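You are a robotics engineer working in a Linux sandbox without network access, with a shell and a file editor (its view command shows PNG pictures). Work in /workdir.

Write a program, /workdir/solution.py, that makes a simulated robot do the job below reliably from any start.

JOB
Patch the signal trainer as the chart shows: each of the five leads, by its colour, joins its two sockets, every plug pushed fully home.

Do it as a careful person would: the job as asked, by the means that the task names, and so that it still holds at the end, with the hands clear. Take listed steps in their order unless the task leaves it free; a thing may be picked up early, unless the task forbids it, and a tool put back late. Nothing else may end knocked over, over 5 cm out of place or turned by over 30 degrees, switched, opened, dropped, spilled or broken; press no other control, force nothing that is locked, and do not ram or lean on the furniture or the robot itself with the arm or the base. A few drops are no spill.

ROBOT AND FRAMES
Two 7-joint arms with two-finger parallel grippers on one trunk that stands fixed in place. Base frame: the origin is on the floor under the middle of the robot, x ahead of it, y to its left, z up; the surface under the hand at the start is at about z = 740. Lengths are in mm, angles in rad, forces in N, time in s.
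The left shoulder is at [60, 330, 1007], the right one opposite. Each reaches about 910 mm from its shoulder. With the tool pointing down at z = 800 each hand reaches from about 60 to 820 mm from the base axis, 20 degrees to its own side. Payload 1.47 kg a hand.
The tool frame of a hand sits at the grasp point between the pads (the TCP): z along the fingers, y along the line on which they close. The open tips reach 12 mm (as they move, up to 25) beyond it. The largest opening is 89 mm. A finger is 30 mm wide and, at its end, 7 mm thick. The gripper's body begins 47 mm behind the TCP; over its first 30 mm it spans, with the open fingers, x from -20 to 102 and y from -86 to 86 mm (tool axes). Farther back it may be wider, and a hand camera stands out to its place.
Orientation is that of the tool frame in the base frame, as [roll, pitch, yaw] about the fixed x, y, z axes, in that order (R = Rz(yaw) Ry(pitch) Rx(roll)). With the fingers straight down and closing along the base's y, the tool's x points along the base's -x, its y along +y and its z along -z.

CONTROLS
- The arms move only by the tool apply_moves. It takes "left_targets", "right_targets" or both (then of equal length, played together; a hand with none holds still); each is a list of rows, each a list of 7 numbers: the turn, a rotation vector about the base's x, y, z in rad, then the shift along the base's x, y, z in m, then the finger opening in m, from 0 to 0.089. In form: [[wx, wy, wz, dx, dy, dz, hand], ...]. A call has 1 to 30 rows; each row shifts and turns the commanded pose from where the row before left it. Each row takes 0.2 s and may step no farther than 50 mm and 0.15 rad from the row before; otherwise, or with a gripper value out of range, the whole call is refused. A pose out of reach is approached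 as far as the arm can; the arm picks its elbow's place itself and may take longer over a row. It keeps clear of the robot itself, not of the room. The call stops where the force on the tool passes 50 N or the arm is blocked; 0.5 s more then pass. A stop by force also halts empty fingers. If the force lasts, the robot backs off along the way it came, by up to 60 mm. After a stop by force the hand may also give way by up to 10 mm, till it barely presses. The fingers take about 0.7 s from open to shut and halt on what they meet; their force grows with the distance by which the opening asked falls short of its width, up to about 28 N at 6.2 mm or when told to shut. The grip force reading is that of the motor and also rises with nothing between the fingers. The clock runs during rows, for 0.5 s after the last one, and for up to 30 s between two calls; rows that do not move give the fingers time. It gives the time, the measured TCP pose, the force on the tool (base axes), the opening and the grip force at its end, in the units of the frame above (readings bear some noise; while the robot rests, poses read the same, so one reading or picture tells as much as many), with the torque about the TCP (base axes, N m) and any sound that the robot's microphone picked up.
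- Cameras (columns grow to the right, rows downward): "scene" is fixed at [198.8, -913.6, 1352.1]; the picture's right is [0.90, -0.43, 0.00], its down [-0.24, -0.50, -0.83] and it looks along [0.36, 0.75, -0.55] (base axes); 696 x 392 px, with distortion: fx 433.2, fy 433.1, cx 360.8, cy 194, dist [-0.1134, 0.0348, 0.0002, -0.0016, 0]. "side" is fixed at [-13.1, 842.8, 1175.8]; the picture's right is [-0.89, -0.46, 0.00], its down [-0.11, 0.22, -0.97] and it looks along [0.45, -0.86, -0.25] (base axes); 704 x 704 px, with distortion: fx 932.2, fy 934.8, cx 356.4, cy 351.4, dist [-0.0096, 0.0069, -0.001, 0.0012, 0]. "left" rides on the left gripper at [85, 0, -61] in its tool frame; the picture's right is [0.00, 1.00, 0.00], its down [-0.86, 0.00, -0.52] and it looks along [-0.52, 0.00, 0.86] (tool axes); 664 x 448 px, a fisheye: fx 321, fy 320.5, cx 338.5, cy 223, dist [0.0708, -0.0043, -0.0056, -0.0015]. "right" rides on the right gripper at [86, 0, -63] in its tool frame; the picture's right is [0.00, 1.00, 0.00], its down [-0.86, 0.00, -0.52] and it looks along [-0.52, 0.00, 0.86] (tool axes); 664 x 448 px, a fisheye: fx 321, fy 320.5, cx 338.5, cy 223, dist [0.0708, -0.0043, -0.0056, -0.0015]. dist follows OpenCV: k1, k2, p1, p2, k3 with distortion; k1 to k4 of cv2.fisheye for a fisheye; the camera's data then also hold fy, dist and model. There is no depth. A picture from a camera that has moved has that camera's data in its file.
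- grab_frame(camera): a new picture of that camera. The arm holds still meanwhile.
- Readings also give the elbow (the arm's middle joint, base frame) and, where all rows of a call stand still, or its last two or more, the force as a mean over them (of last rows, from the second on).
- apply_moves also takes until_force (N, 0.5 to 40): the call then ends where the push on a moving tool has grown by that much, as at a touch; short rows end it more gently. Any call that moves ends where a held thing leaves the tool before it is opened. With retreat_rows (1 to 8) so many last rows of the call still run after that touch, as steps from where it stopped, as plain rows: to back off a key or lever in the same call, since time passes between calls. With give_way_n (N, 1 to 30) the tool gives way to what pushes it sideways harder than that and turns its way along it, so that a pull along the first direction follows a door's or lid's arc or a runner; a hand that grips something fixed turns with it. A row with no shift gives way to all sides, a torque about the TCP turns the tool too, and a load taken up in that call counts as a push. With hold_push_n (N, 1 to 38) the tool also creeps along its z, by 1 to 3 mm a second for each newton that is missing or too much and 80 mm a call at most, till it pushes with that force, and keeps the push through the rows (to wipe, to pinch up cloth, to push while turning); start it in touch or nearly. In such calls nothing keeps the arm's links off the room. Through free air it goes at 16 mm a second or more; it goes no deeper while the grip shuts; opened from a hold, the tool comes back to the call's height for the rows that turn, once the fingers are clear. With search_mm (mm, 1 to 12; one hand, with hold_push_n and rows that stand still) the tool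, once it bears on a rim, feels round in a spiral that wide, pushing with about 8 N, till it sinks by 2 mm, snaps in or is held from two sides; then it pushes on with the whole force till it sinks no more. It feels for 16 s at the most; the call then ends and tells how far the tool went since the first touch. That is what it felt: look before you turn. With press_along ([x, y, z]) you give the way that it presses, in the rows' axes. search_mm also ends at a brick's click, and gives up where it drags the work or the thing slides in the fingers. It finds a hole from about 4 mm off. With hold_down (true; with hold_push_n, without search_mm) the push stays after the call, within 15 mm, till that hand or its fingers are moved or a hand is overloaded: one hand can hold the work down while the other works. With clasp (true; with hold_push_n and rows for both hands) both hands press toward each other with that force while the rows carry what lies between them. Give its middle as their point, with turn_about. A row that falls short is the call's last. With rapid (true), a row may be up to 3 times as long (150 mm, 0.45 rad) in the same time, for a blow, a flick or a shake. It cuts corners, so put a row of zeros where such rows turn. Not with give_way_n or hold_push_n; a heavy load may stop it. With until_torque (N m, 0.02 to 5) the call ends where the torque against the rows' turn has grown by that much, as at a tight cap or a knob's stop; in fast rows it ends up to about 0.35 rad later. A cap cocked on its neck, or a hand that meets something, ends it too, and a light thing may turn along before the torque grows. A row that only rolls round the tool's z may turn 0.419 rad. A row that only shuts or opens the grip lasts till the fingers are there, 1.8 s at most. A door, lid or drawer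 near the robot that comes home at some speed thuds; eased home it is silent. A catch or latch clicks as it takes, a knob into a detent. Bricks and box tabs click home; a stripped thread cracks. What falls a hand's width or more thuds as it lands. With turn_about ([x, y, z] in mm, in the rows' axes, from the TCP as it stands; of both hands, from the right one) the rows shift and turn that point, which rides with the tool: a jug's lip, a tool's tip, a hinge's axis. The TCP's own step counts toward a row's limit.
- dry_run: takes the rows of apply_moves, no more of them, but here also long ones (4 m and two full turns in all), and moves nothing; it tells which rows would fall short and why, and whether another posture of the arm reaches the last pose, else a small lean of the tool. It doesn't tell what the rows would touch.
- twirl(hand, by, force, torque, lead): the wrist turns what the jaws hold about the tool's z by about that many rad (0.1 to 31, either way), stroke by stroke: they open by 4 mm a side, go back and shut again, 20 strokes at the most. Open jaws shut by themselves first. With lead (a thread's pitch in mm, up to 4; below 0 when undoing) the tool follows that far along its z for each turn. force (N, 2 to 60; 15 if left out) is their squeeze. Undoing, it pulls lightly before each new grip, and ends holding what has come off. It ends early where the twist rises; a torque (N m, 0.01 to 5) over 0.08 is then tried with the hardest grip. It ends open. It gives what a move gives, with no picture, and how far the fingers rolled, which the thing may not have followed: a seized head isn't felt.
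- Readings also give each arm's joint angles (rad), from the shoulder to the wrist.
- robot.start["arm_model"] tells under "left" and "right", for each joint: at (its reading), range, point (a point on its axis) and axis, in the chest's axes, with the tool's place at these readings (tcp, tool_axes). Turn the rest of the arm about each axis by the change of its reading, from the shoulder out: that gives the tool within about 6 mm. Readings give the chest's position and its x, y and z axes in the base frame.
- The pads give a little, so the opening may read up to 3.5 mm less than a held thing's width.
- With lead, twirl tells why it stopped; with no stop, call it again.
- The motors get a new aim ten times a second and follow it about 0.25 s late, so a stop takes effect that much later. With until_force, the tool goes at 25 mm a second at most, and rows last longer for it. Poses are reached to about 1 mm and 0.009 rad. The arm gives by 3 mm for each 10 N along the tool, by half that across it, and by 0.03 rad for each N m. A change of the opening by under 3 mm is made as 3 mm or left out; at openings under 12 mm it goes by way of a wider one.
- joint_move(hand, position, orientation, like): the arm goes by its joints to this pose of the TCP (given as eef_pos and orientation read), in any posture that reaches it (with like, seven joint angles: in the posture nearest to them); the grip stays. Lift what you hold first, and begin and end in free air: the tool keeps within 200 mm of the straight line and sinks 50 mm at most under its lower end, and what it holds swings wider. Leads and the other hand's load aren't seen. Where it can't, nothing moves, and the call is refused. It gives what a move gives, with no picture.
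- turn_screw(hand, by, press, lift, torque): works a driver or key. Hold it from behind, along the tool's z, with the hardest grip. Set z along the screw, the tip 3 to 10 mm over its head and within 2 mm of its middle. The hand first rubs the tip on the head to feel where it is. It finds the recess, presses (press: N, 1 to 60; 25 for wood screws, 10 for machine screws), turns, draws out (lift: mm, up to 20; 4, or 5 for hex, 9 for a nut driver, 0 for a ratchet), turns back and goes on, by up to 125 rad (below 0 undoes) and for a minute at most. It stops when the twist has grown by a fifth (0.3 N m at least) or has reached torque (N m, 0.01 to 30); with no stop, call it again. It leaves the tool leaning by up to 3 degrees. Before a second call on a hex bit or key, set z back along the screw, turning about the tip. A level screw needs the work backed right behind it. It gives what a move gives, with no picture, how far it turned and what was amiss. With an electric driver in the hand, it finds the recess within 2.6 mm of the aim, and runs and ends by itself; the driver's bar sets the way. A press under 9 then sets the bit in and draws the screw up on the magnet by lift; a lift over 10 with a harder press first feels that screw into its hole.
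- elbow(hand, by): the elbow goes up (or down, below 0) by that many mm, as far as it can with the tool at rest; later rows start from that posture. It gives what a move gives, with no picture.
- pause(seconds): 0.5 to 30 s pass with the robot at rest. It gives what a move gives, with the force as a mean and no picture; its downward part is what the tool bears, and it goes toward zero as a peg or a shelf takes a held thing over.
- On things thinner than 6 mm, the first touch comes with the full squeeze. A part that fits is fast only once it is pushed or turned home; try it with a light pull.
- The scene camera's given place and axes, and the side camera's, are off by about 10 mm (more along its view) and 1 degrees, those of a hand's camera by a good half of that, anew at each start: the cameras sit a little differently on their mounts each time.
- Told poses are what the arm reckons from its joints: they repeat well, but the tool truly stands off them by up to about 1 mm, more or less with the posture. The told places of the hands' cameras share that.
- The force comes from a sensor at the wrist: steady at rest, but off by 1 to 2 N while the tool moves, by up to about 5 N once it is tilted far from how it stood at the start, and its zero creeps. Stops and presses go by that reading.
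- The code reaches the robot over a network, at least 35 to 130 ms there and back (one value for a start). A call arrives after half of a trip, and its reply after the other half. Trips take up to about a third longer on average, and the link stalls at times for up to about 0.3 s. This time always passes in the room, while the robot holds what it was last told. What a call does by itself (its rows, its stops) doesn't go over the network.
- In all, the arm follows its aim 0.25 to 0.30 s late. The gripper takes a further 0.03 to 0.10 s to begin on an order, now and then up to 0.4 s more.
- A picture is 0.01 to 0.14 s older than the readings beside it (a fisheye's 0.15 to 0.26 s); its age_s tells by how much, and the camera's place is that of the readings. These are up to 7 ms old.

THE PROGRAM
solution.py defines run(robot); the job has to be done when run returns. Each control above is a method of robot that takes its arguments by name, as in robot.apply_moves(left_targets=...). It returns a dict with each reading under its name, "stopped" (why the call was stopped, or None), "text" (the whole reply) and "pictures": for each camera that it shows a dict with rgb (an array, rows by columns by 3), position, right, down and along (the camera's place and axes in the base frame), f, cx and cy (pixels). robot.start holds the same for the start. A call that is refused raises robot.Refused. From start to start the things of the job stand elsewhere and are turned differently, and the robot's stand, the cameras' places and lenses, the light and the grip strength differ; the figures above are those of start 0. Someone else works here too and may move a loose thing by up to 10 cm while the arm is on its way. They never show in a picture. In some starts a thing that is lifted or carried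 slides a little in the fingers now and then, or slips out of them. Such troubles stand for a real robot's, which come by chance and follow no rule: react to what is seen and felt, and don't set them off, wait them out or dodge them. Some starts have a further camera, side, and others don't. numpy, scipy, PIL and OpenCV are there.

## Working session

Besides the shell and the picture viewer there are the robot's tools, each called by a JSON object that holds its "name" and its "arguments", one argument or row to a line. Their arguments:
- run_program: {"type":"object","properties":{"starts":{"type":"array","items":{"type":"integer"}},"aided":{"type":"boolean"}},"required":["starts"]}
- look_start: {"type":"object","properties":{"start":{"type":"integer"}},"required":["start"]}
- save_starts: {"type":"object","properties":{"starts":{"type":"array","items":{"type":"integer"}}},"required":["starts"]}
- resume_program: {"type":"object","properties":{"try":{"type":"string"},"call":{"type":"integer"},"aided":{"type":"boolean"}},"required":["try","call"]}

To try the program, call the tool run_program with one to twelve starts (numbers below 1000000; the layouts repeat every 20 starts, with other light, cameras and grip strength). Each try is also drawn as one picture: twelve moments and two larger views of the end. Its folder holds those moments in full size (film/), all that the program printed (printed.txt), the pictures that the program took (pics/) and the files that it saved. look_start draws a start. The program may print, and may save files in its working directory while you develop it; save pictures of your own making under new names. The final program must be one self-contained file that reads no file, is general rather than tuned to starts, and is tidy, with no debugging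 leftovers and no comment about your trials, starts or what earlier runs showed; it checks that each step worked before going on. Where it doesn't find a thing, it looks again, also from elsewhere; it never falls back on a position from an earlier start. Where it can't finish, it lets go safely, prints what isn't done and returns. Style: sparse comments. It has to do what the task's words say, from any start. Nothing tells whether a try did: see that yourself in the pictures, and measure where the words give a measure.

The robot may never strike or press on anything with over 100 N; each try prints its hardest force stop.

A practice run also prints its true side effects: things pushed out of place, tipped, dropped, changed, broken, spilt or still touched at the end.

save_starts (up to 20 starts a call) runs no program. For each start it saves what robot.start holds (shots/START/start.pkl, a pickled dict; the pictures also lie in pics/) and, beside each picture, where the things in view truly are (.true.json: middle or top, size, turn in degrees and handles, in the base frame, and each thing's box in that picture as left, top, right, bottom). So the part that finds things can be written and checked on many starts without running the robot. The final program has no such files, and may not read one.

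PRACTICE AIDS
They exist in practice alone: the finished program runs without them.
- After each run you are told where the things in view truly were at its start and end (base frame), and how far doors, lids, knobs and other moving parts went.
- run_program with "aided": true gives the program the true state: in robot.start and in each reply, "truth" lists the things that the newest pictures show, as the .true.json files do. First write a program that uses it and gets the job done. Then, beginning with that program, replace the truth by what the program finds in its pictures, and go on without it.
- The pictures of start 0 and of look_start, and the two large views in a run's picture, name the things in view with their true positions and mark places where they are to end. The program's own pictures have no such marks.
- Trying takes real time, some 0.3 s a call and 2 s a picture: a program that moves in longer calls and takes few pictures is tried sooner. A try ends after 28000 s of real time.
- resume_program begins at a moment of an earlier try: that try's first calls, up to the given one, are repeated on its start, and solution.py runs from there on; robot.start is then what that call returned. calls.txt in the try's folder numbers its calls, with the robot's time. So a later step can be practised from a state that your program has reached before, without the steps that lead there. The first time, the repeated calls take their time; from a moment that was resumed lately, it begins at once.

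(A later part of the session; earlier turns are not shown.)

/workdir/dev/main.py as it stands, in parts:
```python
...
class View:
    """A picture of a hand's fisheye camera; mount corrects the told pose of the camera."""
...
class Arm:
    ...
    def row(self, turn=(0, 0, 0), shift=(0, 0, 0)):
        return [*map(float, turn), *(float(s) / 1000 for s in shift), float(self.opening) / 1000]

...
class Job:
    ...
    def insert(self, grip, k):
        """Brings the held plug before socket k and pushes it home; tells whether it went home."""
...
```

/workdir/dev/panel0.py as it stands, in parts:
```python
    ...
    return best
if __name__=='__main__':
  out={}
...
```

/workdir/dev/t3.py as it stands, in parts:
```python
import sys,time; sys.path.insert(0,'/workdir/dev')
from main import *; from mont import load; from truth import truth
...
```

{"name": "run_program", "arguments": {
  "starts": [7,13,0,10],
  "aided": true
}}

```text
start 7: the program ran to its end; ended at 668 s after 378 calls; force stops 0; side effects: none; picture: runs/011_start7/film.png
truly, at the start (base frame, mm): red patch lead middle [501.0, -308.0, 743.0]; red patch plug middle [481.0, -121.0, 747.0], turned 3.0 degrees; red patch plug middle [520.0, -495.0, 747.0], turned -175.0 degrees; blue patch lead middle [449.0, -279.0, 743.0]; blue patch plug middle [446.0, -91.0, 747.0], turned -170.0 degrees; blue patch plug middle [452.0, -467.0, 747.0], turned -7.0 degrees; yellow patch lead middle [373.0, -330.0, 743.0]; yellow patch plug middle [373.0, -142.0, 747.0], turned -19.0 degrees; yellow patch plug middle [373.0, -518.0, 747.0], turned -165.0 degrees; green patch lead middle [407.0, -328.0, 743.0]; green patch plug middle [405.0, -140.0, 747.0], turned 180.0 degrees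; green patch plug middle [409.0, -516.0, 747.0], turned 6.0 degrees; white patch lead middle [311.0, -268.0, 743.0]; white patch plug middle [310.0, -80.0, 747.0], turned 5.0 degrees; white patch plug middle [310.0, -456.0, 747.0], turned 174.0 degrees; iron yoke middle [459.0, 0.0, 753.0], turned -90.0 degrees
truly, at the end (base frame, mm): red patch lead middle [481.0, -315.0, 766.0]; red patch plug middle [543.0, -189.0, 786.0], turned -178.0 degrees; red patch plug middle [563.0, -397.0, 786.0], turned -89.0 degrees; blue patch lead middle [501.0, -351.0, 777.0]; blue patch plug middle [547.0, -223.0, 786.0], turned 80.0 degrees; blue patch plug middle [567.0, -432.0, 786.0], turned -138.0 degrees; yellow patch lead middle [410.0, -391.0, 757.0]; yellow patch plug middle [554.0, -293.0, 786.0], turned -63.0 degrees; yellow patch plug middle [326.0, -551.0, 747.0], turned 140.0 degrees; green patch lead middle [478.0, -446.0, 769.0]; green patch plug middle [561.0, -363.0, 786.0], turned 93.0 degrees; green patch plug middle [570.0, -467.0, 786.0], turned -81.0 degrees; white patch lead middle [311.0, -268.0, 743.0]; white patch plug middle [310.0, -80.0, 747.0], turned 44.0 degrees; white patch plug middle [310.0, -456.0, 747.0], turned 127.0 degrees; signal trainer middle [624.0, -339.0, 795.0], turned -85.0 degrees
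Not done: the yellow lead is not plugged in at both ends.
Not done: the white lead is not plugged in at both ends.

start 13: the program ran to its end; ended at 552 s after 296 calls; force stops 0; side effects: none; picture: runs/011_start13/film.png
truly, at the start (base frame, mm): red patch lead middle [505.0, -269.0, 744.0]; red patch plug middle [561.0, -92.0, 747.0], turned -39.0 degrees; red patch plug middle [491.0, -454.0, 747.0], turned 173.0 degrees; blue patch lead middle [468.0, -171.0, 744.0]; blue patch plug middle [506.0, 12.0, 747.0], turned -161.0 degrees; blue patch plug middle [451.0, -359.0, 747.0], turned 32.0 degrees; yellow patch lead middle [373.0, -230.0, 743.0]; yellow patch plug middle [373.0, -42.0, 747.0], turned -19.0 degrees; yellow patch plug middle [373.0, -418.0, 747.0], turned -165.0 degrees; green patch lead middle [495.0, -175.0, 743.0]; green patch plug middle [468.0, 9.0, 747.0], turned -142.0 degrees; green patch plug middle [528.0, -359.0, 747.0], turned -13.0 degrees; white patch lead middle [305.0, -164.0, 743.0]; white patch plug middle [304.0, 24.0, 747.0], turned 5.0 degrees; white patch plug middle [305.0, -352.0, 747.0], turned 174.0 degrees; brass thumb nut middle [369.0, 68.0, 747.0], turned -90.0 degrees
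truly, at the end (base frame, mm): red patch lead middle [412.0, -221.0, 764.0]; red patch plug middle [402.0, -192.0, 749.0], turned 176.0 degrees; red patch plug middle [551.0, -258.0, 786.0], turned -97.0 degrees; blue patch lead middle [467.0, -170.0, 744.0]; blue patch plug middle [506.0, 13.0, 747.0], turned -160.0 degrees; blue patch plug middle [452.0, -357.0, 747.0], turned 40.0 degrees; yellow patch lead middle [371.0, -230.0, 743.0]; yellow patch plug middle [373.0, -42.0, 747.0], turned 37.0 degrees; yellow patch plug middle [373.0, -418.0, 747.0], turned 116.0 degrees; green patch lead middle [495.0, -175.0, 743.0]; green patch plug middle [468.0, 9.0, 747.0], turned -130.0 degrees; green patch plug middle [528.0, -359.0, 747.0], turned -7.0 degrees; white patch lead middle [305.0, -164.0, 743.0]; white patch plug middle [304.0, 24.0, 747.0], turned 5.0 degrees; white patch plug middle [305.0, -352.0, 747.0], turned 174.0 degrees; signal trainer middle [614.0, -203.0, 795.0], turned -88.0 degrees
Not done: the red lead is not plugged in at both ends.
Not done: the blue lead is not plugged in at both ends.
Not done: the yellow lead is not plugged in at both ends.
Not done: the green lead is not plugged in at both ends.
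Not done: the white lead is not plugged in at both ends.

start 0: the program ran to its end; ended at 601 s after 318 calls; force stops 0; side effects: none; picture: runs/011_start0/film.png
truly, at the start (base frame, mm): red patch lead middle [484.0, -251.0, 743.0]; red patch plug middle [478.0, -64.0, 747.0], turned -32.0 degrees; red patch plug middle [499.0, -438.0, 747.0], turned -147.0 degrees; blue patch lead middle [503.0, -242.0, 744.0]; blue patch plug middle [512.0, -63.0, 747.0], turned -151.0 degrees; blue patch plug middle [463.0, -417.0, 747.0], turned -122.0 degrees; yellow patch lead middle [390.0, -175.0, 743.0]; yellow patch plug middle [415.0, 11.0, 747.0], turned 4.0 degrees; yellow patch plug middle [366.0, -362.0, 747.0], turned 155.0 degrees; green patch lead middle [408.0, -276.0, 743.0]; green patch plug middle [420.0, -89.0, 747.0], turned 138.0 degrees; green patch plug middle [401.0, -464.0, 747.0], turned 33.0 degrees; white patch lead middle [321.0, -231.0, 743.0]; white patch plug middle [330.0, -43.0, 747.0], turned 2.0 degrees; white patch plug middle [310.0, -419.0, 747.0], turned 171.0 degrees; iron yoke middle [459.0, 50.0, 753.0], turned -90.0 degrees
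truly, at the end (base frame, mm): red patch lead middle [486.0, -219.0, 772.0]; red patch plug middle [547.0, -122.0, 786.0], turned 92.0 degrees; red patch plug middle [573.0, -331.0, 786.0], turned 28.0 degrees; blue patch lead middle [455.0, -276.0, 755.0]; blue patch plug middle [444.0, -105.0, 747.0], turned -23.0 degrees; blue patch plug middle [577.0, -365.0, 786.0], turned 25.0 degrees; yellow patch lead middle [390.0, -175.0, 743.0]; yellow patch plug middle [415.0, 11.0, 747.0], turned 4.0 degrees; yellow patch plug middle [366.0, -362.0, 747.0], turned 155.0 degrees; green patch lead middle [408.0, -276.0, 743.0]; green patch plug middle [420.0, -89.0, 747.0], turned 143.0 degrees; green patch plug middle [401.0, -464.0, 747.0], turned 35.0 degrees; white patch lead middle [321.0, -231.0, 743.0]; white patch plug middle [330.0, -43.0, 747.0], turned 2.0 degrees; white patch plug middle [310.0, -419.0, 747.0], turned 171.0 degrees; signal trainer middle [631.0, -271.0, 795.0], turned -83.0 degrees
Not done: the blue lead is not plugged in at both ends.
Not done: the yellow lead is not plugged in at both ends.
Not done: the green lead is not plugged in at both ends.
Not done: the white lead is not plugged in at both ends.

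start 10: the program ran to its end; ended at 526 s after 319 calls; force stops 0; side effects: none; picture: runs/011_start10/film.png
truly, at the start (base frame, mm): red patch lead middle [483.0, -256.0, 743.0]; red patch plug middle [516.0, -71.0, 747.0], turned 73.0 degrees; red patch plug middle [448.0, -441.0, 747.0], turned 135.0 degrees; blue patch lead middle [493.0, -140.0, 743.0]; blue patch plug middle [519.0, 46.0, 747.0], turned 117.0 degrees; blue patch plug middle [479.0, -327.0, 748.0], turned -11.0 degrees; yellow patch lead middle [323.0, -230.0, 743.0]; yellow patch plug middle [323.0, -42.0, 747.0], turned -19.0 degrees; yellow patch plug middle [323.0, -418.0, 747.0], turned -165.0 degrees; green patch lead middle [384.0, -215.0, 743.0]; green patch plug middle [401.0, -27.0, 747.0], turned 174.0 degrees; green patch plug middle [367.0, -402.0, 747.0], turned 0.0 degrees; white patch lead middle [250.0, -170.0, 743.0]; white patch plug middle [246.0, 18.0, 747.0], turned 6.0 degrees; white patch plug middle [253.0, -358.0, 747.0], turned 175.0 degrees; brass thumb nut middle [319.0, 68.0, 747.0], turned -90.0 degrees
truly, at the end (base frame, mm): red patch lead middle [490.0, -160.0, 775.0]; red patch plug middle [555.0, -86.0, 786.0], turned -8.0 degrees; red patch plug middle [530.0, -294.0, 786.0], turned 155.0 degrees; blue patch lead middle [467.0, -198.0, 765.0]; blue patch plug middle [552.0, -121.0, 786.0], turned -85.0 degrees; blue patch plug middle [525.0, -329.0, 786.0], turned -86.0 degrees; yellow patch lead middle [446.0, -180.0, 766.0]; yellow patch plug middle [543.0, -190.0, 786.0], turned -23.0 degrees; yellow patch plug middle [538.0, -225.0, 786.0], turned -157.0 degrees; green patch lead middle [431.0, -299.0, 763.0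]; green patch plug middle [534.0, -260.0, 786.0], turned 32.0 degrees; green patch plug middle [520.0, -364.0, 786.0], turned 134.0 degrees; white patch lead middle [415.0, -420.0, 764.0]; white patch plug middle [516.0, -399.0, 786.0], turned -27.0 degrees; white patch plug middle [505.0, -432.0, 785.0], turned 88.0 degrees; brass thumb nut middle [319.0, 68.0, 747.0], turned -90.0 degrees
Not done: the white lead is not plugged in at both ends.
```

```bash
cd /workdir; sed -i 's/the force on the tool changed by as much as was asked; the commanded pose now lies on the row.s line, as far along as the tool got/TOUCH/' runs/011*/log.txt; head -110 runs/011_start7/log.txt | cut -c1-260
```

```text
 #1 t3 l n9 [ 380.2  329.7 1130.2] F [-0.2  0.   0.1] w 88.9 J [ 0.2 -0.1 -2.3]  
 > calibrate 
   #2 PIC 0 spot_panel
   #3 t6 r n8 [ 445.6 -414.2  959.8] F [0.5 0.  0.1] w 88.9 J [-0.8  0.6  2.2]  
   #4 PIC 1 calibrate
   #5 t8 r n6 [ 489.9 -451.2  860.6] F [ 0.5 -0.4  0.3] w 88.9 J [-0.8  0.5  1.8]  
   #6 PIC 2 calibrate
   #7 t10 r n6 [ 481.8 -370.8  859.7] F [ 0.1 -0.3 -0.1] w 88.9 J [-0.8  0.5  2. ]  
   #8 PIC 3 calibrate
   #9 t12 r n9 [ 481.4 -370.8  859.3] F [-0.3  0.3  0.9] w 88.9 J [-0.7  0.7  2.8]  
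   #10 PIC 4 calibrate
   #11 t15 r n10 [ 466.4 -523.9  900.2] F [-0.   0.1 -0. ] w 88.9 J [-0.7  0.3  1.2]  
   #12 PIC 5 calibrate
   < fit_mount = 0.26  
   < fit_mount = 0.23  
 < calibrate = True [ 568.7 -344.2  786.2] 5.52 [-4.1 -3.   0.1] 
 #13 t17 r n3 [ 466.3 -523.9  900.2] F [0.1 0.2 0.1] w 23.7 J [-0.7  0.3  1.2]  
 > survey 
   #14 t20 r n14 [ 400.  -360.1 1009.9] F [ 0.4 -0.  -0.5] w 23.7 J [-0.8  0.6  2.8]  
   #15 PIC 6 survey
   < track_panel = [0, 1, 2, 5, 6, 8, 9, 10, 11] [ 569.2 -344.3  786.2] 5.56  
 < survey = None [white[ 310.9 -453.7  747. ]@-89/0.99, white[310.3 -80.7 747. ]@90/0.97, green[ 409.7 -514.   747. ]@-90/0.97, red[ 521.1 -492.5  747. ]@-84/0.95, yellow[ 373.9 -515.4  747. ]@-90/0.95, yellow[ 373.6 -144.7  747. ]@90/0.94, red[ 482.  -123.2  
 < choose = [red[ 521.1 -492.5  747. ]@-84/0.95, 7]  
 > patch_one  red[ 521.1 -492.5  747. ]@-84/0.95 7
   > pick  red[ 521.1 -492.5  747. ]@-84/0.95
     < plan = Grip(sq=False,turn=0,lean=12,w=22,z=768.8,held=None)  
     #16 t28 r n30 [ 474.6 -471.5  904.4] F [0.1 0.3 0.8] w 20.8 J [-0.3 -0.1 -1.2]  
     #17 t30 r n8 [ 489.9 -493.   882.8] F [-0.1  0.   0.6] w 20.8 J [-0.2 -0.2 -2.2]  
     #18 PIC 7 pick
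     < plan = Grip(sq=True,turn=0,lean=4,w=24,z=767.5,held=None)  
     #19 t31 r n4 [ 509.3 -486.2  885.6] F [-0.1  0.2  0.3] w 23.7 J [-0.2 -0.1 -2.1]  
     #20 PIC 8 pick
     < plan = Grip(sq=True,turn=0,lean=4,w=24,z=767.5,held=None)  
     #21 t32 r n1 [ 510.6 -485.8  884.6] F [-0.2  0.1  0.4] w 23.7 J [-0.2 -0.1 -2.1]  
     #22 t37 r n4 [ 517.2 -485.4  783.7] F [ 0.  -0.1  0.2] w 23.7 J [-0.3 -0.1 -2.1] {'until_force': 6} 
     #23 t38 r n1 [ 517.3 -485.3  784. ] F [0.2 0.3 0.5] w 23.7 J [-0.3 -0.1 -2.1]  
     #24 t40 r n8 [ 518.7 -485.2  766.9] F [0.1 0.1 0.6] w 23.7 J [-0.3 -0.1 -2.1] {'until_force': 2.5} 
     #25 t42 r n3 [ 518.7 -485.2  766.8] F [ 0.1 -0.1  0.5] w 14.8 J [-0.3 -0.1 -2.1]  
   < pick = Grip(sq=True,turn=0,lean=4,w=24,z=767.5,held=[-7.9 -0.  19.8])  
   #26 t43 r n3 [ 509.4 -486.   884.6] F [-0.1 -0.4 -0.1] w 14.8 J [-0.3 -0.1 -2.1]  
   > insert  Grip(sq=True,turn=0,lean=4,w=24,z=767.5,held=[-7.9 -0.  19.8]) 7
     #27 t50 r n30 [ 515.6 -414.3  884.6] F [ 0.1  0.3 -0.3] w 14.8 J [ 0.  -0.2  2.2]  
     #28 t52 r n7 [ 517.  -402.6  885.1] F [0.  0.1 0.1] w 14.8 J [ 0.1 -0.2  2.9]  
     #29 t54 r n5 [ 515.3 -401.7  806. ] F [ 0.3  0.1 -0.1] w 14.8 J [ 0.  -0.2  2.8]  
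     #30 PIC 9 insert
     < track_panel = [1, 2, 3, 4, 5, 6, 7, 9, 10, 11] [ 568.9 -344.1  786.2] 5.55  
     #31 t55 r n4 [ 530.2 -401.   805.8] F [-0.   0.   0.2] w 14.8 J [ 0.  -0.2  2.8]  
     #32 PIC 10 insert
     < track_panel = [2, 3, 4, 5, 6, 7, 8, 9, 10, 11] [ 568.6 -344.   786.2] 5.53  
     #33 t56 r n2 [ 534.  -400.1  805.7] F [-0.1  0.1  0.1] w 14.8 J [ 0.  -0.2  2.8]  
     #34 t59 r n8 [ 542.2 -399.6  805.7] F [-4.8 -0.1  2.5] w 14.8 J [ 0.1 -0.2  2.8] {'until_force': 7} 
     #35 t62 r n11 [ 554.2 -398.2  805.7] F [-15.2  -0.7   6.7] w 14.3 J [ 0.1 -0.2  2.8]  heard: snap
     #36 t62 r n2 [ 554.1 -398.2  805.4] F [-3.3 -1.1  1.7] w 14.3 J [ 0.1 -0.2  2.8]  
   < insert = True  
   #37 t64 r n3 [ 555.4 -397.8  805.3] F [-0.6  0.   0.5] w 24.4 J [ 0.1 -0.2  2.8]  
   #38 t65 r n2 [ 554.5 -397.8  884.7] F [-0.1  0.1  0.4] w 24.4 J [ 0.1 -0.2  2.9]  
   #39 PIC 11 patch_one
   < standing_proud 7 = -0.50  
 < patch_one = None  
 > survey 
   #40 t68 r n8 [ 399.1 -361.1 1010.6] F [-0.2 -0.2 -0.4] w 24.4 J [ 0.1 -0.2  3. ]  
   #41 PIC 12 survey
   < track_panel = [0, 1, 2, 5, 6, 8, 9, 10, 11] [ 569.3 -344.1  786.2] 5.51  
 < survey = None [white[ 310.9 -453.3  747. ]@-90/0.99, white[310.7 -80.1 747. ]@90/0.97, green[ 409.7 -513.6  747. ]@-90/0.95, yellow[ 374.  -515.2  747. ]@-90/0.95, yellow[ 373.8 -144.5  747. ]@90/0.94, blue[ 452.9 -464.1  747. ]@-89/0.94, green[ 406.  -142.
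 < choose = [red[ 529.6 -206.8  747. ]@87/0.90, 1]  
 > patch_one  red[ 529.6 -206.8  747. ]@87/0.90 1
   > pick  red[ 529.6 -206.8  747. ]@87/0.90
     < plan = Grip(sq=False,turn=-80,lean=0,w=54,z=769.6,held=None)  
     #42 t70 r n8 [ 529.7 -212.3  884.9] F [ 0.6  0.7 -0.1] w 54.3 J [-1.7  1.8  2.9]  
     #43 PIC 13 pick
     < plan = Grip(sq=False,turn=-80,lean=0,w=54,z=769.6,held=None)  
     #44 t72 r n1 [ 527.5 -213.4  884.8] F [0.  0.2 0.3] w 54.3 J [-1.7  1.8  2.9]  
     #45 t76 r n4 [ 527.9 -212.9  786.1] F [-0.1  0.4  0.4] w 54.3 J [-1.9  2.1  2.7] {'until_force': 6} 
     #46 t77 r n1 [ 527.8 -212.9  786.2] F [0.1 0.3 0.3] w 54.3 J [-1.9  2.1  2.7]  
     #47 t79 r n8 [ 527.9 -212.3  770.7] F [-0.2 -0.3  1.1] w 54.3 J [-1.9  2.1  2.7] {'until_force': 2.5} stopped in row 8 (right hand): TOUCH
     #48 t80 r n2 [ 527.8 -212.5  772. ] F [0.2 0.  0.3] w 54.3 J [-1.9  2.1  2.7]  
     #49 t82 r n3 [ 529.  -211.   775.7] F [-1.9  1.7  6.7] w 27.6 J [-1.9  2.1  2.7]  
   < pick = Grip(sq=False,turn=-80,lean=0,w=54,z=769.6,held=[ 0.6  0.  28.7])  
   #50 t83 r n3 [ 526.7 -212.   880.5] F [-0.2 -0.2  0.2] w 27.6 J [-1.7  1.8  2.8]  
   > set_down  Grip(sq=False,turn=-80,lean=0,w=54,z=769.6,held=[ 0.6  0.  28.7])
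     < free_spot = red[ 480. -207.  747.]@87/0.00  
     #51 t85 r n4 [ 481.6 -207.4  885.1] F [-0.4  0.4  0.4] w 27.6 J [-1.4  1.5  2.8]  
     #52 t86 r n3 [ 479.9 -207.   799.5] F [-0.2  0.3  0.2] w 27.6 J [-1.6  1.9  2.7]  
     #53 t89 r n13 [ 480.4 -206.8  775.7] F [0.  0.1 0.6] w 27.6 J [-1.7  2.   2.7] {'until_force': 2.5} stopped in row 11 (right hand): TOUCH
     #54 t90 r n3 [ 480.4 -206.8  775.7] F [0.1 0.2 0.4] w 54.1 J [-1.7  2.   2.7]  
     #55 t92 r n3 [ 480.5 -207.   885. ] F [0.  0.3 0.1] w 54.1 J [-1.4  1.5  2.8]  
   < set_down = None  
 < patch_one = None  
 > survey 
   #56 t94 r n8 [ 400.1 -360.8 1009.9] F [-0.3 -0.2 -0.2] w 54.1 J [-1.3  1.   2.6]  
   #57 PIC 14 survey
   < track_panel = [0, 3, 4, 5, 6, 10, 11] [ 568.7 -344.6  786.2] 5.56  
 < survey = None [white[ 310.3 -453.7  747. ]@-90/0.99, white[310.2 -81.3 747. ]@90/0.96, yellow[ 373.4 -515.5  747. ]@-90/0.95, green[ 405.4 -143.8  747. ]@90/0.94, yellow[ 373.3 -145.3  747. ]@90/0.94, blue[ 452.4 -464.5  747. ]@-89/0.94, green[ 409.1 -514. 
 < choose = [red[ 480.6 -205.   747. ]@99/0.92, 1]  
 > patch_one  red[ 480.6 -205.   747. ]@99/0.92 1
   > pick  red[ 480.6 -205.   747. ]@99/0.92
     < plan = Grip(sq=False,turn=0,lean=0,w=24,z=769.9,held=None)  
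     #58 t98 r n16 [ 481.1 -209.   885.3] F [0.2 0.3 0.1] w 23.9 J [-1.   1.3  1.7]  
     #59 PIC 15 pick
     < plan = Grip(sq=True,turn=0,lean=0,w=24,z=766.6,held=None)  
     #60 t99 r n1 [ 481.1 -212.6  884.6] F [0.  0.3 0.1] w 23.9 J [-1.   1.3  1.7]  
     #61 t104 r n4 [ 481.2 -212.5  782.9] F [ 0.1 -0.1  0.1] w 23.9 J [-0.7  1.   2.1] {'until_force': 6} 
     #62 t105 r n1 [ 481.4 -212.5  783.1] F [0.3 0.  0.1] w 23.9 J [-0.7  1.   2.1]  
     #63 t107 r n8 [ 481.7 -212.8  765.9] F [0.2 0.4 0.2] w 23.9 J [-0.7  0.9  2.2] {'until_force': 2.5} 
     #64 t109 r n3 [ 482.  -212.4  766.1] F [ 0.3 -0.1  0.7] w 14.3 J [-0.7  0.9  2.2]  
   < pick = Grip(sq=True,turn=0,lean=0,w=24,z=766.6,held=[-7.9  0.  19.1])  
   #65 t110 r n3 [ 481.4 -212.1  883.8] F [-0.2 -0.1  0. ] w 14.3 J [-1.1  1.4  1.7]  
   > insert  Grip(sq=True,turn=0,lean=0,w=24,z=766.6,held=[-7.9  0.  19.1]) 1
     #66 t116 r n14 [ 495.1 -194.5  885.8] F [-0.1  0.1  0.2] w 14.3 J [ 1.7 -1.4  3.1]  
     #67 t118 r n6 [ 494.9 -193.9  805. ] F [ 0.1  0.5 -0.2] w 14.3 J [ 1.4 -1.1  2.9]  
```

```bash
cd /workdir; cat > dev/lv.sh <<'E'
#!/bin/bash
# key lines of a log
sed -e 's/the force on the tool changed by as much as was asked; the commanded pose now lies on the row.s line, as far along as the tool got/TOUCH/' -e 's/stopped in row //' -e 's/(right hand)//' $1/log.txt | grep -E "${2:-> patch_one|< pick|< insert|proud|free_spot|< calibrate|search_mm|heard|left the tool|reach|limit|blocked|Trace|Error}" | sed 's/^ *//' | cut -c1-${3:-190}
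E
chmod +x dev/lv.sh; for s in 7 10; do echo == $s; dev/lv.sh runs/011_start$s; done
```

```text
== 7
< calibrate = True [ 568.7 -344.2  786.2] 5.52 [-4.1 -3.   0.1] 
> patch_one  red[ 521.1 -492.5  747. ]@-84/0.95 7
< pick = Grip(sq=True,turn=0,lean=4,w=24,z=767.5,held=[-7.9 -0.  19.8])  
#35 t62 r n11 [ 554.2 -398.2  805.7] F [-15.2  -0.7   6.7] w 14.3 J [ 0.1 -0.2  2.8]  heard: snap
< insert = True  
< standing_proud 7 = -0.50  
> patch_one  red[ 529.6 -206.8  747. ]@87/0.90 1
< pick = Grip(sq=False,turn=-80,lean=0,w=54,z=769.6,held=[ 0.6  0.  28.7])  
< free_spot = red[ 480. -207.  747.]@87/0.00  
> patch_one  red[ 480.6 -205.   747. ]@99/0.92 1
< pick = Grip(sq=True,turn=0,lean=0,w=24,z=766.6,held=[-7.9  0.  19.1])  
#75 t128 r n11 [ 532.  -188.9  804.4] F [-16.4  -1.4   7. ] w 14.3 J [ 1.3 -1.1  2.8]  heard: snap
< insert = True  
< standing_proud 1 = -1.00  
> patch_one  blue[445.6 -93.5 747. ]@91/0.92 2
< pick = Grip(sq=True,turn=0,lean=0,w=24,z=766.6,held=[-7.9 -0.  19.8])  
#97 t162 r n11 [ 536.5 -224.   805.9] F [-15.4  -1.4   6.8] w 14.3 J [ 1.3 -1.2  2.7]  heard: snap
< insert = True  
< standing_proud 2 = -1.00  
> patch_one  blue[ 451.5 -451.7  747. ]@-71/0.94 8
< pick = Grip(sq=False,turn=0,lean=0,w=24,z=766.6,held=[-8.1  0.  20. ])  
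< free_spot = blue[ 491.4 -451.7  747. ]@-70/0.00  
> patch_one  blue[ 497.4 -449.3  747. ]@-50/0.97 8
< pick = Grip(sq=True,turn=0,lean=0,w=24,z=766.6,held=[-8.2  0.  19.6])  
#140 t240 r n10 [ 556.6 -432.9  805.5] F [-10.   -0.6   4.2] w 14.3 J [ 2.5 -2.7  3. ]  heard: snap
< insert = True  
< standing_proud 8 = 0.50  
> patch_one  green[ 405.  -143.2  747. ]@91/0.93 6
< pick = Grip(sq=False,turn=0,lean=0,w=24,z=766.6,held=[-7.6  0.  23.7])  
< free_spot = green[ 413.2 -174.9  747. ]@91/0.00  
> patch_one  green[ 412.9 -168.8  747. ]@104/0.95 6
< pick = Grip(sq=True,turn=0,lean=0,w=24,z=766.6,held=[-8.1  0.  19.4])  
#180 t307 r n10 [ 549.2 -363.6  805.2] F [-13.5  -1.5   6.3] w 14.3 J [ 2.9 -2.9  3.1]  heard: snap
< insert = True  
< standing_proud 6 = -1.00  
> patch_one  green[ 391.7 -542.1  747. ]@-81/0.95 9
< pick = Grip(sq=False,turn=-100,lean=0,w=54,z=769.6,held=[-5.8  0.  28.5])  
< free_spot = green[ 431.3 -542.6  747. ]@-81/0.00  
> patch_one  green[ 431.3 -544.6  747. ]@-56/0.98 9
< pick = Grip(sq=True,turn=0,lean=0,w=24,z=766.6,held=[-7.7 -0.  19.8])  
#221 t382 r n10 [ 559.5 -467.9  805.6] F [-9.3  0.5  3.5] w 14.3 J [ 2.4 -2.7  3. ]  heard: snap
< insert = True  
< standing_proud 9 = -2.50  
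> patch_one  yellow[ 372.  -514.5  747. ]@-81/0.94 5
< pick = Grip(sq=True,turn=0,lean=0,w=24,z=766.6,held=[-8.1  0.  19.5])  
< insert = False  
< free_spot = yellow[ 404.5 -483.1  747. ]@-81/0.00  
> patch_one  yellow[ 375.4 -158.2  747. ]@53/0.93 4
< pick = Grip(sq=True,turn=0,lean=0,w=24,z=766.6,held=[-7.8 -0.  19.1])  
#265 t463 r n10 [ 543.9 -293.8  805.2] F [-13.6   1.9   5.2] w 14.3 J [ 1.3 -1.6  2.3]  heard: snap
< insert = True  
< standing_proud 4 = -1.00  
> patch_one  yellow[ 406.7 -482.   747. ]@-43/0.90 5
< pick = Grip(sq=True,turn=0,lean=0,w=24,z=766.6,held=[-8.   0.  18.6])  
< insert = False  
< free_spot = yellow[ 382.3 -482.3  747. ]@-43/0.00  
> patch_one  yellow[ 382. -483.  747.]@-52/0.92 5
< pick = Grip(sq=True,turn=0,lean=0,w=24,z=766.6,held=[-7.8 -0.  19.2])  
< insert = False  
< free_spot = yellow[ 358.  -483.3  747. ]@-52/0.00  
> patch_one  yellow[ 358.6 -484.9  747. ]@-64/0.94 5
< pick = Grip(sq=True,turn=0,lean=0,w=24,z=766.6,held=[-8.7  0.  19.9])  
< insert = False  
< free_spot = yellow[ 342.2 -508.9  747. ]@-63/0.00  
> patch_one  yellow[ 341.9 -508.7  747. ]@-78/0.94 5
< pick = Grip(sq=True,turn=0,lean=0,w=24,z=766.6,held=[-8.1 -0.  20. ])  
< insert = False  
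< free_spot = yellow[ 317.6 -525.4  747. ]@-78/0.00  
> patch_one  yellow[ 318.  -524.5  747. ]@-98/0.95 5
< pick = Grip(sq=True,turn=0,lean=0,w=24,z=766.6,held=[-7.9 -0.  19.3])  
< insert = False  
< free_spot = yellow[ 349.8 -532.8  747. ]@-98/0.00  
> patch_one  yellow[ 350.2 -532.8  747. ]@-97/0.94 5
< pick = Grip(sq=True,turn=0,lean=0,w=24,z=766.6,held=[-7.3 -0.  19.8])  
< insert = False  
< free_spot = yellow[ 325.9 -549.2  747. ]@-97/0.00  
== 10
< calibrate = True [ 565.9 -245.8  785.5] -1.97 [ 3.6  1.4 -4.7] 
> patch_one  blue[517.8  43.4 747. ]@83/0.88 2
< pick = Grip(sq=True,turn=0,lean=0,w=24,z=766.6,held=[-7.5  0.  19.8])  
#35 t56 r n11 [ 550.8 -122.1  805.8] F [-18.1  -2.1   7. ] w 14.4 J [-2.3  2.7 -2.9]  heard: snap
< insert = True  
< standing_proud 2 = -0.50  
> patch_one  blue[ 498.2 -303.2  747. ]@-109/0.98 8
< pick = Grip(sq=True,turn=0,lean=8,w=24,z=768.2,held=[-7.5  0.  22.1])  
#64 t101 r n11 [ 541.4 -332.2  807.6] F [-17.7  -1.    5.2] w 14.8 J [-1.2  1.3 -2.4]  heard: snap
< insert = True  
< standing_proud 8 = -1.00  
> patch_one  red[ 448.5 -438.1  747. ]@-99/0.94 7
< pick = Grip(sq=True,turn=0,lean=0,w=24,z=766.6,held=[-7.9 -0.  20. ])  
#87 t137 r n11 [ 543.3 -297.   806.1] F [-17.8  -1.6   7.1] w 14.4 J [-1.1  1.3 -2.4]  heard: snap
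< insert = True  
< standing_proud 7 = 0.00  
> patch_one  red[ 517.8 -100.5  747. ]@37/0.77 1
< pick = Grip(sq=False,turn=0,lean=12,w=22,z=768.8,held=[-1.5 -0.  22.7])  
< free_spot = red[494.2 -67.2 747. ]@44/0.00  
> patch_one  red[492.5 -67.9 747. ]@44/0.92 1
< pick = Grip(sq=True,turn=0,lean=0,w=24,z=766.6,held=[-7.8  0.  19.7])  
< insert = True  
< standing_proud 1 = -0.50  
> patch_one  green[399.2 -30.6 747. ]@85/0.95 6
< pick = Grip(sq=True,turn=0,lean=0,w=24,z=766.6,held=[-8.7  0.  19.2])  
#157 t261 r n11 [ 544.  -262.5  805.6] F [-16.7   1.4   7.5] w 14.4 J [-1.9  2.   2.8]  heard: snap
< insert = True  
< standing_proud 6 = -0.50  
> patch_one  green[ 368.8 -394.   747. ]@-67/0.98 9
< pick = Grip(sq=True,turn=0,lean=0,w=24,z=766.6,held=[-8.6 -0.  19.9])  
#182 t303 r n10 [ 540.5 -367.   805.8] F [-16.6  -0.6   6.3] w 14.4 J [ 1.9 -1.8 -2.5]  heard: snap
< insert = True  
< standing_proud 9 = 0.50  
> patch_one  yellow[ 323.6 -415.6  747. ]@-90/0.96 5
< pick = Grip(sq=True,turn=0,lean=0,w=24,z=766.6,held=[-8.   0.  19.1])  
#206 t340 r n11 [ 545.  -226.9  805.5] F [-14.7  -1.8   5.3] w 14.4 J [ 2.3 -1.9 -2.3]  heard: snap
< insert = True  
< standing_proud 5 = -0.50  
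> patch_one  yellow[323.2 -66.2 747. ]@75/0.93 4
< pick = Grip(sq=True,turn=0,lean=0,w=24,z=766.6,held=[-8.8  0.  19.5])  
#232 t387 r n11 [ 547.2 -192.2  805.9] F [-15.2  -0.7   4. ] w 14.4 J [ 0.4 -0.1 -2.9]  heard: snap
< insert = True  
< standing_proud 4 = -0.50  
> patch_one  white[243.7  16.5 747. ]@93/0.92 10
< pick = Grip(sq=True,turn=0,lean=0,w=24,z=766.6,held=[-8.   0.  19.4])  
#257 t429 r n11 [ 540.3 -402.3  805.3] F [-14.7   2.4   3.1] w 14.4 J [-2.2  2.   2.5]  heard: snap
< insert = True  
< standing_proud 10 = 0.50  
> patch_one  white[ 231.6 -346.8  747. ]@-140/0.94 11
< pick = Grip(sq=True,turn=0,lean=0,w=24,z=766.6,held=[-8.  -0.  19.4])  
< insert = False  
< free_spot = white[ 254.8 -346.6  747. ]@-139/0.00  
#284 t475 r n30 [ 493.6 -422.4  886.7] F [ 0.1 -0.3  0.4] w 0.0 J [ 0.9 -1.1  2.3]  5 : the held thing left the tool; the commanded pose is now the measured one
> patch_one  white[ 535.9 -415.9  747. ]@-9/0.92 11
< pick = None  
> patch_one  white[ 525.3 -453.5  747. ]@-7/0.75 11
< pick = None  
> patch_one  white[ 525.1 -453.2  747. ]@-7/0.71 11
< pick = None  
> patch_one  white[ 524.3 -453.4  747. ]@-7/0.77 11
< pick = None  
> patch_one  white[ 535.8 -415.3  747. ]@-8/0.92 11
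< pick = None  
> patch_one  white[ 525.3 -453.   747. ]@-7/0.69 11
< pick = None  
> patch_one  white[215.2 101.  747. ]@88/0.74 11
< pick = None  
```

```bash
cd /workdir; dev/lv.sh runs/011_start7 '^ *#2(3[0-9]|4[0-5]) ' 250; echo; dev/lv.sh runs/011_start10 '^ *#2(7[2-9]|8[0-9]) ' 250;  for s in 0 13; do echo == $s; dev/lv.sh runs/011_start$s | head -42; done
```

```text
#230 PIC 47 pick
#231 t399 r n1 [ 370.8 -507.1  885.5] F [0.2 0.1 0. ] w 24.4 J [ 2.1 -2.6 -2.4]  
#232 t404 r n4 [ 371.5 -507.3  782.8] F [ 0.2 -0.1  0.1] w 24.4 J [ 2.  -2.5 -2.2] {'until_force': 6} 
#233 t404 r n1 [ 371.6 -507.5  783. ] F [-0.1  0.3  0.2] w 24.4 J [ 2.  -2.5 -2.2]  
#234 t407 r n8 [ 370.2 -507.2  766.4] F [0.2 0.  0.2] w 24.4 J [ 2.  -2.5 -2.2] {'until_force': 2.5} 
#235 t408 r n3 [ 370.2 -507.2  766.5] F [-0.  -0.1  0.6] w 14.3 J [ 2.  -2.5 -2.2]  
#236 t410 r n3 [ 370.2 -507.2  884.7] F [0.6 0.2 0.1] w 14.3 J [ 2.1 -2.6 -2.4]  
#237 t412 r n13 [ 489.7 -353.7  884.4] F [ 0.6  0.3 -0.3] w 14.3 J [ 2.9 -3.  -3.1]  
#238 t413 r n6 [ 494.  -346.9  866.5] F [0.3 0.  0.1] w 14.3 J [ 2.9 -2.9 -3. ]  
#239 t414 r n1 [ 493.4 -345.7  885. ] F [ 0.4  0.6 -0.1] w 14.3 J [ 2.9 -2.9 -3.1]  
#240 t417 r n12 [ 403.  -475.7  885.4] F [0.3 0.  0.1] w 14.3 J [ 2.2 -2.6 -2.3]  
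#241 t418 r n3 [ 404.  -474.5  799.8] F [0.4 0.  0.4] w 14.3 J [ 2.1 -2.5 -2.1]  
#242 t422 r n13 [ 403.9 -474.7  766.4] F [0.4 0.2 0.2] w 14.3 J [ 2.2 -2.6 -2. ] {'until_force': 2.5} 
#243 t423 r n3 [ 403.9 -474.6  766.4] F [0.3 0.2 0.3] w 24.4 J [ 2.2 -2.6 -2. ]  
#244 t424 r n3 [ 403.7 -475.   885. ] F [ 0.4  0.1 -0.1] w 24.4 J [ 2.2 -2.6 -2.3]  
#245 t427 r n12 [ 399.1 -359.7 1009.9] F [ 0.5  0.2 -0.4] w 24.4 J [ 2.6 -2.8 -3.1]  

#272 t461 r n30 [ 500.7 -436.5  885.2] F [ 0.   0.1 -0.2] w 14.4 J [ 1.  -1.2  2.8]  
#273 t462 r n5 [ 500.1 -436.3  804.7] F [ 0.2  0.2 -0.6] w 14.4 J [ 0.8 -1.   2.6]  
#274 PIC 60 insert
#275 t464 r n4 [ 515.4 -436.   806. ] F [ 0.   0.2 -0.2] w 14.4 J [ 0.7 -1.   2.6]  
#276 PIC 61 insert
#277 t465 r n2 [ 519.8 -437.4  805.3] F [-0.3  0.1 -0.3] w 14.4 J [ 0.7 -1.   2.6]  
#278 t466 r n2 [ 519.2 -436.2  805.9] F [-0.1  0.  -0.1] w 14.4 J [ 0.7 -1.   2.6]  
#279 t467 r n2 [ 519.4 -436.   804.9] F [-0.3  0.  -0.1] w 14.4 J [ 0.7 -1.   2.6]  
#280 t469 r n8 [ 528.3 -436.9  805.2] F [-3.8  1.4  1.7] w 14.4 J [ 0.7 -0.9  2.6] {'until_force': 7} 
#281 t472 r n10 [ 536.9 -437.4  805.6] F [-18.8   3.7   9.3] w 14.4 J [ 0.7 -0.9  2.6]  
#282 t473 r n2 [ 536.7 -437.3  805.2] F [-2.8  1.1  0.9] w 14.4 J [ 0.7 -0.9  2.6]  
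#283 t474 r n2 [ 537.1 -433.3  877. ] F [  4.3   4.9 -15.8] w 14.8 J [ 0.8 -1.1  2.7]  
#284 t475 r n30 [ 493.6 -422.4  886.7] F [ 0.1 -0.3  0.4] w 0.0 J [ 0.9 -1.1  2.3]  5 : the held thing left the tool; the commanded pose is now the measured one
#285 t479 r n22 [ 363.7 -377.1  838.9] F [-0.4  0.3 -0.2] w 0.0 J [-1.7  1.2  3.1]  
#286 t481 r n13 [ 363.  -378.4  820.1] F [ 0.  -0.1 -0.3] w 0.0 J [-1.7  1.3  3.1] {'until_force': 2.5} 
#287 t483 r n3 [ 362.8 -378.6  820.1] F [-0.2  0.1 -0. ] w 24.0 J [-1.7  1.3  3.1]  
#288 t484 r n2 [ 362.9 -379.   884.6] F [-0.6 -0.2 -0.1] w 24.0 J [-1.7  1.1  3. ]  
#289 t488 r n15 [ 397.1 -239.6 1009.8] F [-0.2  0.3 -0.3] w 24.0 J [-1.6  1.   2. ]  
== 0
< calibrate = True [ 576.7 -277.   785.3] 6.89 [ 3.7  0.2 -1.5] 
> patch_one  blue[513.4 -65.8 747. ]@106/0.90 2
< pick = Grip(sq=False,turn=-90,lean=0,w=54,z=769.6,held=[ 1.8  0.  28.8])  
< free_spot = blue[ 449.  -137.3  747. ]@76/0.00  
> patch_one  red[ 498.4 -435.   747. ]@-87/0.88 7
< pick = Grip(sq=False,turn=90,lean=0,w=54,z=769.6,held=[ 1.5 -0.  29.2])  
< free_spot = red[ 459.2 -371.3  747. ]@-87/0.00  
> patch_one  red[ 448.9 -387.4  747. ]@-115/0.90 7
< pick = Grip(sq=False,turn=0,lean=0,w=24,z=766.6,held=[-8.4  0.  18.9])  
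< free_spot = red[ 440.7 -347.   747. ]@-115/0.00  
> patch_one  red[473.7 -79.2 747. ]@134/0.93 1
< pick = Grip(sq=False,turn=180,lean=0,w=24,z=769.9,held=[ 4.5  0.  23.1])  
< free_spot = red[458.2 -31.5 747. ]@-164/0.00  
> patch_one  red[454.4 -29.8 747. ]@-168/0.90 1
< pick = Grip(sq=True,turn=0,lean=0,w=24,z=766.6,held=[-8.8  0.  20.2])  
#98 t182 r n11 [ 536.4 -122.8  806.2] F [-16.5  -7.1   7.2] w 14.4 J [-0.7  1.3 -2.2]  heard: snap
< insert = True  
< standing_proud 1 = -0.50  
> patch_one  red[ 484.9 -280.2  747. ]@-126/0.82 7
< pick = Grip(sq=False,turn=180,lean=0,w=24,z=769.9,held=[ 3.9 -0.  23.1])  
< free_spot = red[ 461.  -263.4  747. ]@-124/0.00  
> patch_one  red[ 461.3 -265.4  747. ]@-147/0.80 7
< pick = Grip(sq=False,turn=0,lean=8,w=24,z=768.2,held=[-8.4 -0.  21.9])  
< free_spot = red[ 475.2 -297.5  747. ]@-119/0.00  
> patch_one  red[ 475.1 -297.1  747. ]@-124/0.86 7
< pick = Grip(sq=False,turn=0,lean=0,w=24,z=766.6,held=[-7.7 -0.  19.8])  
< free_spot = red[ 458.1 -273.8  747. ]@-124/0.00  
> patch_one  red[ 458.6 -275.2  747. ]@-149/0.82 7
< pick = Grip(sq=False,turn=0,lean=0,w=24,z=766.6,held=[-7.4  0.  19.2])  
< free_spot = red[ 464.5 -299.4  747. ]@-120/0.00  
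> patch_one  red[ 464.9 -299.5  747. ]@-127/0.87 7
< pick = Grip(sq=False,turn=0,lean=0,w=24,z=766.6,held=[-8.1  0.  19.4])  
< free_spot = red[ 456.  -268.1  747. ]@-127/0.00  
> patch_one  red[ 458.2 -272.4  747. ]@-155/0.83 7
< pick = Grip(sq=False,turn=0,lean=4,w=24,z=767.5,held=[-8.   0.  20.7])  
< free_spot = red[ 464.3 -296.3  747. ]@-126/0.00  
> patch_one  red[ 464.2 -295.6  747. ]@-132/0.87 7
< pick = Grip(sq=False,turn=0,lean=0,w=24,z=766.6,held=[-7.9  0.  20.2])  
< free_spot = red[ 454.8 -264.3  747. ]@-131/0.00  
> patch_one  red[ 451.  -266.7  747. ]@-156/0.83 7
< pick = Grip(sq=False,turn=0,lean=0,w=24,z=766.6,held=[-7.6  0.  19.1])  
< free_spot = red[ 457.  -290.8  747. ]@-126/0.00  
== 13
< calibrate = True [ 571.7 -199.3  785.8] -0.33 [ 6.8 -8.2 -7.6] 
> patch_one  red[ 491. -452.  747.]@-90/0.94 7
< pick = Grip(sq=True,turn=0,lean=0,w=24,z=766.6,held=[-7.6 -0.  19.3])  
#34 t55 r n11 [ 552.9 -251.2  805.6] F [-14.5   0.3   6.3] w 14.4 J [-0.1  0.3 -2.9]  heard: snap
< insert = True  
< standing_proud 7 = -1.00  
> patch_one  red[ 539.  -104.2  747. ]@21/0.65 1
< pick = Grip(sq=False,turn=0,lean=0,w=20,z=766.6,held=[-7.3 -0.  23.4])  
< free_spot = red[ 424.8 -103.2  747. ]@17/0.00  
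> patch_one  red[ 426.8 -103.4  747. ]@36/0.84 1
< pick = Grip(sq=False,turn=0,lean=0,w=24,z=766.6,held=[-8.4 -0.  20.3])  
< free_spot = red[ 426.9 -143.   747. ]@37/0.00  
> patch_one  red[ 427.3 -143.   747. ]@38/0.84 1
< pick = Grip(sq=False,turn=0,lean=0,w=24,z=766.6,held=[-7.7 -0.  20.6])  
< free_spot = red[ 427.5 -102.9  747. ]@37/0.00  
> patch_one  red[ 427.5 -102.5  747. ]@37/0.83 1
< pick = Grip(sq=False,turn=0,lean=0,w=24,z=766.6,held=[-8.8 -0.  19.3])  
< free_spot = red[411.9 -78.2 747. ]@68/0.00  
> patch_one  red[408.8 -85.6 747. ]@79/0.81 1
< pick = Grip(sq=True,turn=0,lean=0,w=24,z=766.6,held=[-8.3  0.  19.9])  
#121 t216 r n3 [541.6 -40.9 810. ] F [-8.1 -0.2  0.9] w 14.4 J [ 0.7 -0.2 -2.7] {'hold_push_n': 9, 'search_mm': 5} the right tool went since the first touch: [3.9, -0.6, 5.4] | 3 : it sank a
< insert = False  
< free_spot = red[ 433.1 -133.5  747. ]@77/0.00  
> patch_one  red[ 434.  -162.1  747. ]@145/0.87 1
< pick = Grip(sq=False,turn=0,lean=0,w=20,z=766.6,held=[-7.7  0.  22.8])  
< free_spot = red[ 415.9 -217.3  747. ]@144/0.00  
> patch_one  red[ 417.2 -217.1  747. ]@164/0.68 1
< pick = Grip(sq=False,turn=0,lean=0,w=24,z=769.9,held=[-4.4 -0.  23.1])  
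< free_spot = red[ 413.9 -255.8  747. ]@162/0.00  
> patch_one  red[612.5 203.9 747. ]@84/0.72 1
< pick = None  
> patch_one  red[ 415.2 -252.3  747. ]@-179/0.73 1
< pick = Grip(sq=False,turn=0,lean=0,w=24,z=769.9,held=[-4.4  0.  22.5])  
< free_spot = red[ 411.4 -289.7  747. ]@131/0.00  
> patch_one  red[613.1 204.6 747. ]@84/0.79 1
< pick = None  
> patch_one  red[ 434.1 -300.2  747. ]@-90/0.70 1
#199 t372 r n3 [ 432.5 -294.4  773.9] F [0.2 0.2 1.4] w 16.8 J [ 1.8 -1.7 -0.8]  3 : the held thing left the tool; the commanded pose is now the measured one
< pick = Grip(sq=False,turn=0,lean=0,w=24,z=769.9,held=[-5.5 -0.  26.9])  
< free_spot = red[ 488.3 -315.9  747. ]@-84/0.00  
#201 t374 r n4 [ 458.3 -303.1  884.6] F [ 1.6  1.7 -2.8] w 14.8 J [ 1.5 -1.4 -1. ]  2 : the held thing left the tool; the commanded pose is now the measured one
> patch_one  red[ 470.4 -324.8  747. ]@-44/0.84 1
```

```bash
cd /workdir; cat > dev/lg.py <<'E'
import sys,pickle; sys.path.insert(0,'/workdir/dev')
from main import *
import main
np.set_printoptions(precision=1,suppress=True,legacy='1.25',linewidth=200)
def load(run): return pickle.load(open(f'/workdir/runs/{run}/log.pkl','rb'))
def view(e):
    p=dict(e['pic']); p['rgb']=cv2.imdecode(p['rgb'],1); return View(p,e['mount'])
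def things(e,name):
    t=e['truth']; t=t['things'] if isinstance(t,dict) else (t or [])
    return [np.array(x['centre']) for x in t if x['name']==name]
def tile(ims,cols,out='/workdir/view/a.png'):
    ims=list(ims)
    while len(ims)%cols: ims.append(ims[0]*0)
    cv2.imwrite(out,np.vstack([np.hstack(ims[i:i+cols]) for i in range(0,len(ims),cols)])[...,::-1])
def prep(rgb,label,crop=None,sc=1,gamma=.8):
    im=rgb[::-1,::-1]
    if crop: im=im[crop[1]:crop[3],crop[0]:crop[2]]
    im=cv2.resize(np.ascontiguousarray(im),None,fx=sc,fy=sc,interpolation=cv2.INTER_CUBIC if sc>1 else cv2.INTER_AREA)
    im=(255*(im/255)**gamma).astype(np.uint8); cv2.putText(im,label,(4,14),0,.5,(255,255,0),1); return im
if __name__=='__main__':
    # lg.py cols scale crop|- run:i,j,k ...
    cols,sc=int(sys.argv[1]),float(sys.argv[2]); crop=None if sys.argv[3]=='-' else list(map(int,sys.argv[3].split(','))); ims=[]
    for a in sys.argv[4:]:
        run,ids=a.split(':'); L=load(run)
        ids=[i for i,e in enumerate(L) if e['tag']==ids] if ids[0].isalpha() else map(int,ids.split(','))
        ims+=[prep(cv2.imdecode(L[i]['pic']['rgb'],1),f"{run[-2:]} {i} {L[i]['tag']} #{L[i]['call']}",crop,sc) for i in ids]
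    tile(ims,cols)
E
python3 - <<'E'
import sys; sys.path.insert(0,'/workdir/dev')
from lg import *
for r in ('011_start0','011_start13'): print([(i,e['tag'][:3]) for i,e in enumerate(load(r))][6:45])
E
```

```text
[(6, 'sur'), (7, 'pic'), (8, 'sur'), (9, 'sur'), (10, 'pic'), (11, 'sur'), (12, 'pic'), (13, 'sur'), (14, 'pic'), (15, 'sur'), (16, 'pic'), (17, 'ins'), (18, 'ins'), (19, 'pat'), (20, 'sur'), (21, 'pic'), (22, 'sur'), (23, 'pic'), (24, 'sur'), (25, 'pic'), (26, 'sur'), (27, 'pic'), (28, 'sur'), (29, 'pic'), (30, 'sur'), (31, 'pic'), (32, 'sur'), (33, 'pic'), (34, 'sur'), (35, 'pic'), (36, 'sur'), (37, 'pic'), (38, 'sur'), (39, 'pic'), (40, 'sur'), (41, 'pic'), (42, 'sur'), (43, 'pic'), (44, 'ins')]
[(6, 'sur'), (7, 'pic'), (8, 'ins'), (9, 'ins'), (10, 'pat'), (11, 'sur'), (12, 'pic'), (13, 'sur'), (14, 'pic'), (15, 'sur'), (16, 'pic'), (17, 'sur'), (18, 'pic'), (19, 'sur'), (20, 'pic'), (21, 'ins'), (22, 'ins'), (23, 'sur'), (24, 'pic'), (25, 'sur'), (26, 'pic'), (27, 'sur'), (28, 'pic'), (29, 'sur'), (30, 'sur'), (31, 'pic'), (32, 'sur'), (33, 'pic'), (34, 'sur'), (35, 'pic'), (36, 'sur'), (37, 'pic'), (38, 'sur'), (39, 'pic'), (40, 'sur'), (41, 'pic'), (42, 'sur'), (43, 'pic'), (44, 'sur')]
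```

```bash
cd /workdir; python3 dev/lg.py 3 0.8 - 011_start0:6,8,11,13,20,27 011_start13:6,11,13,16,22,25
```

```text
(no output)
```

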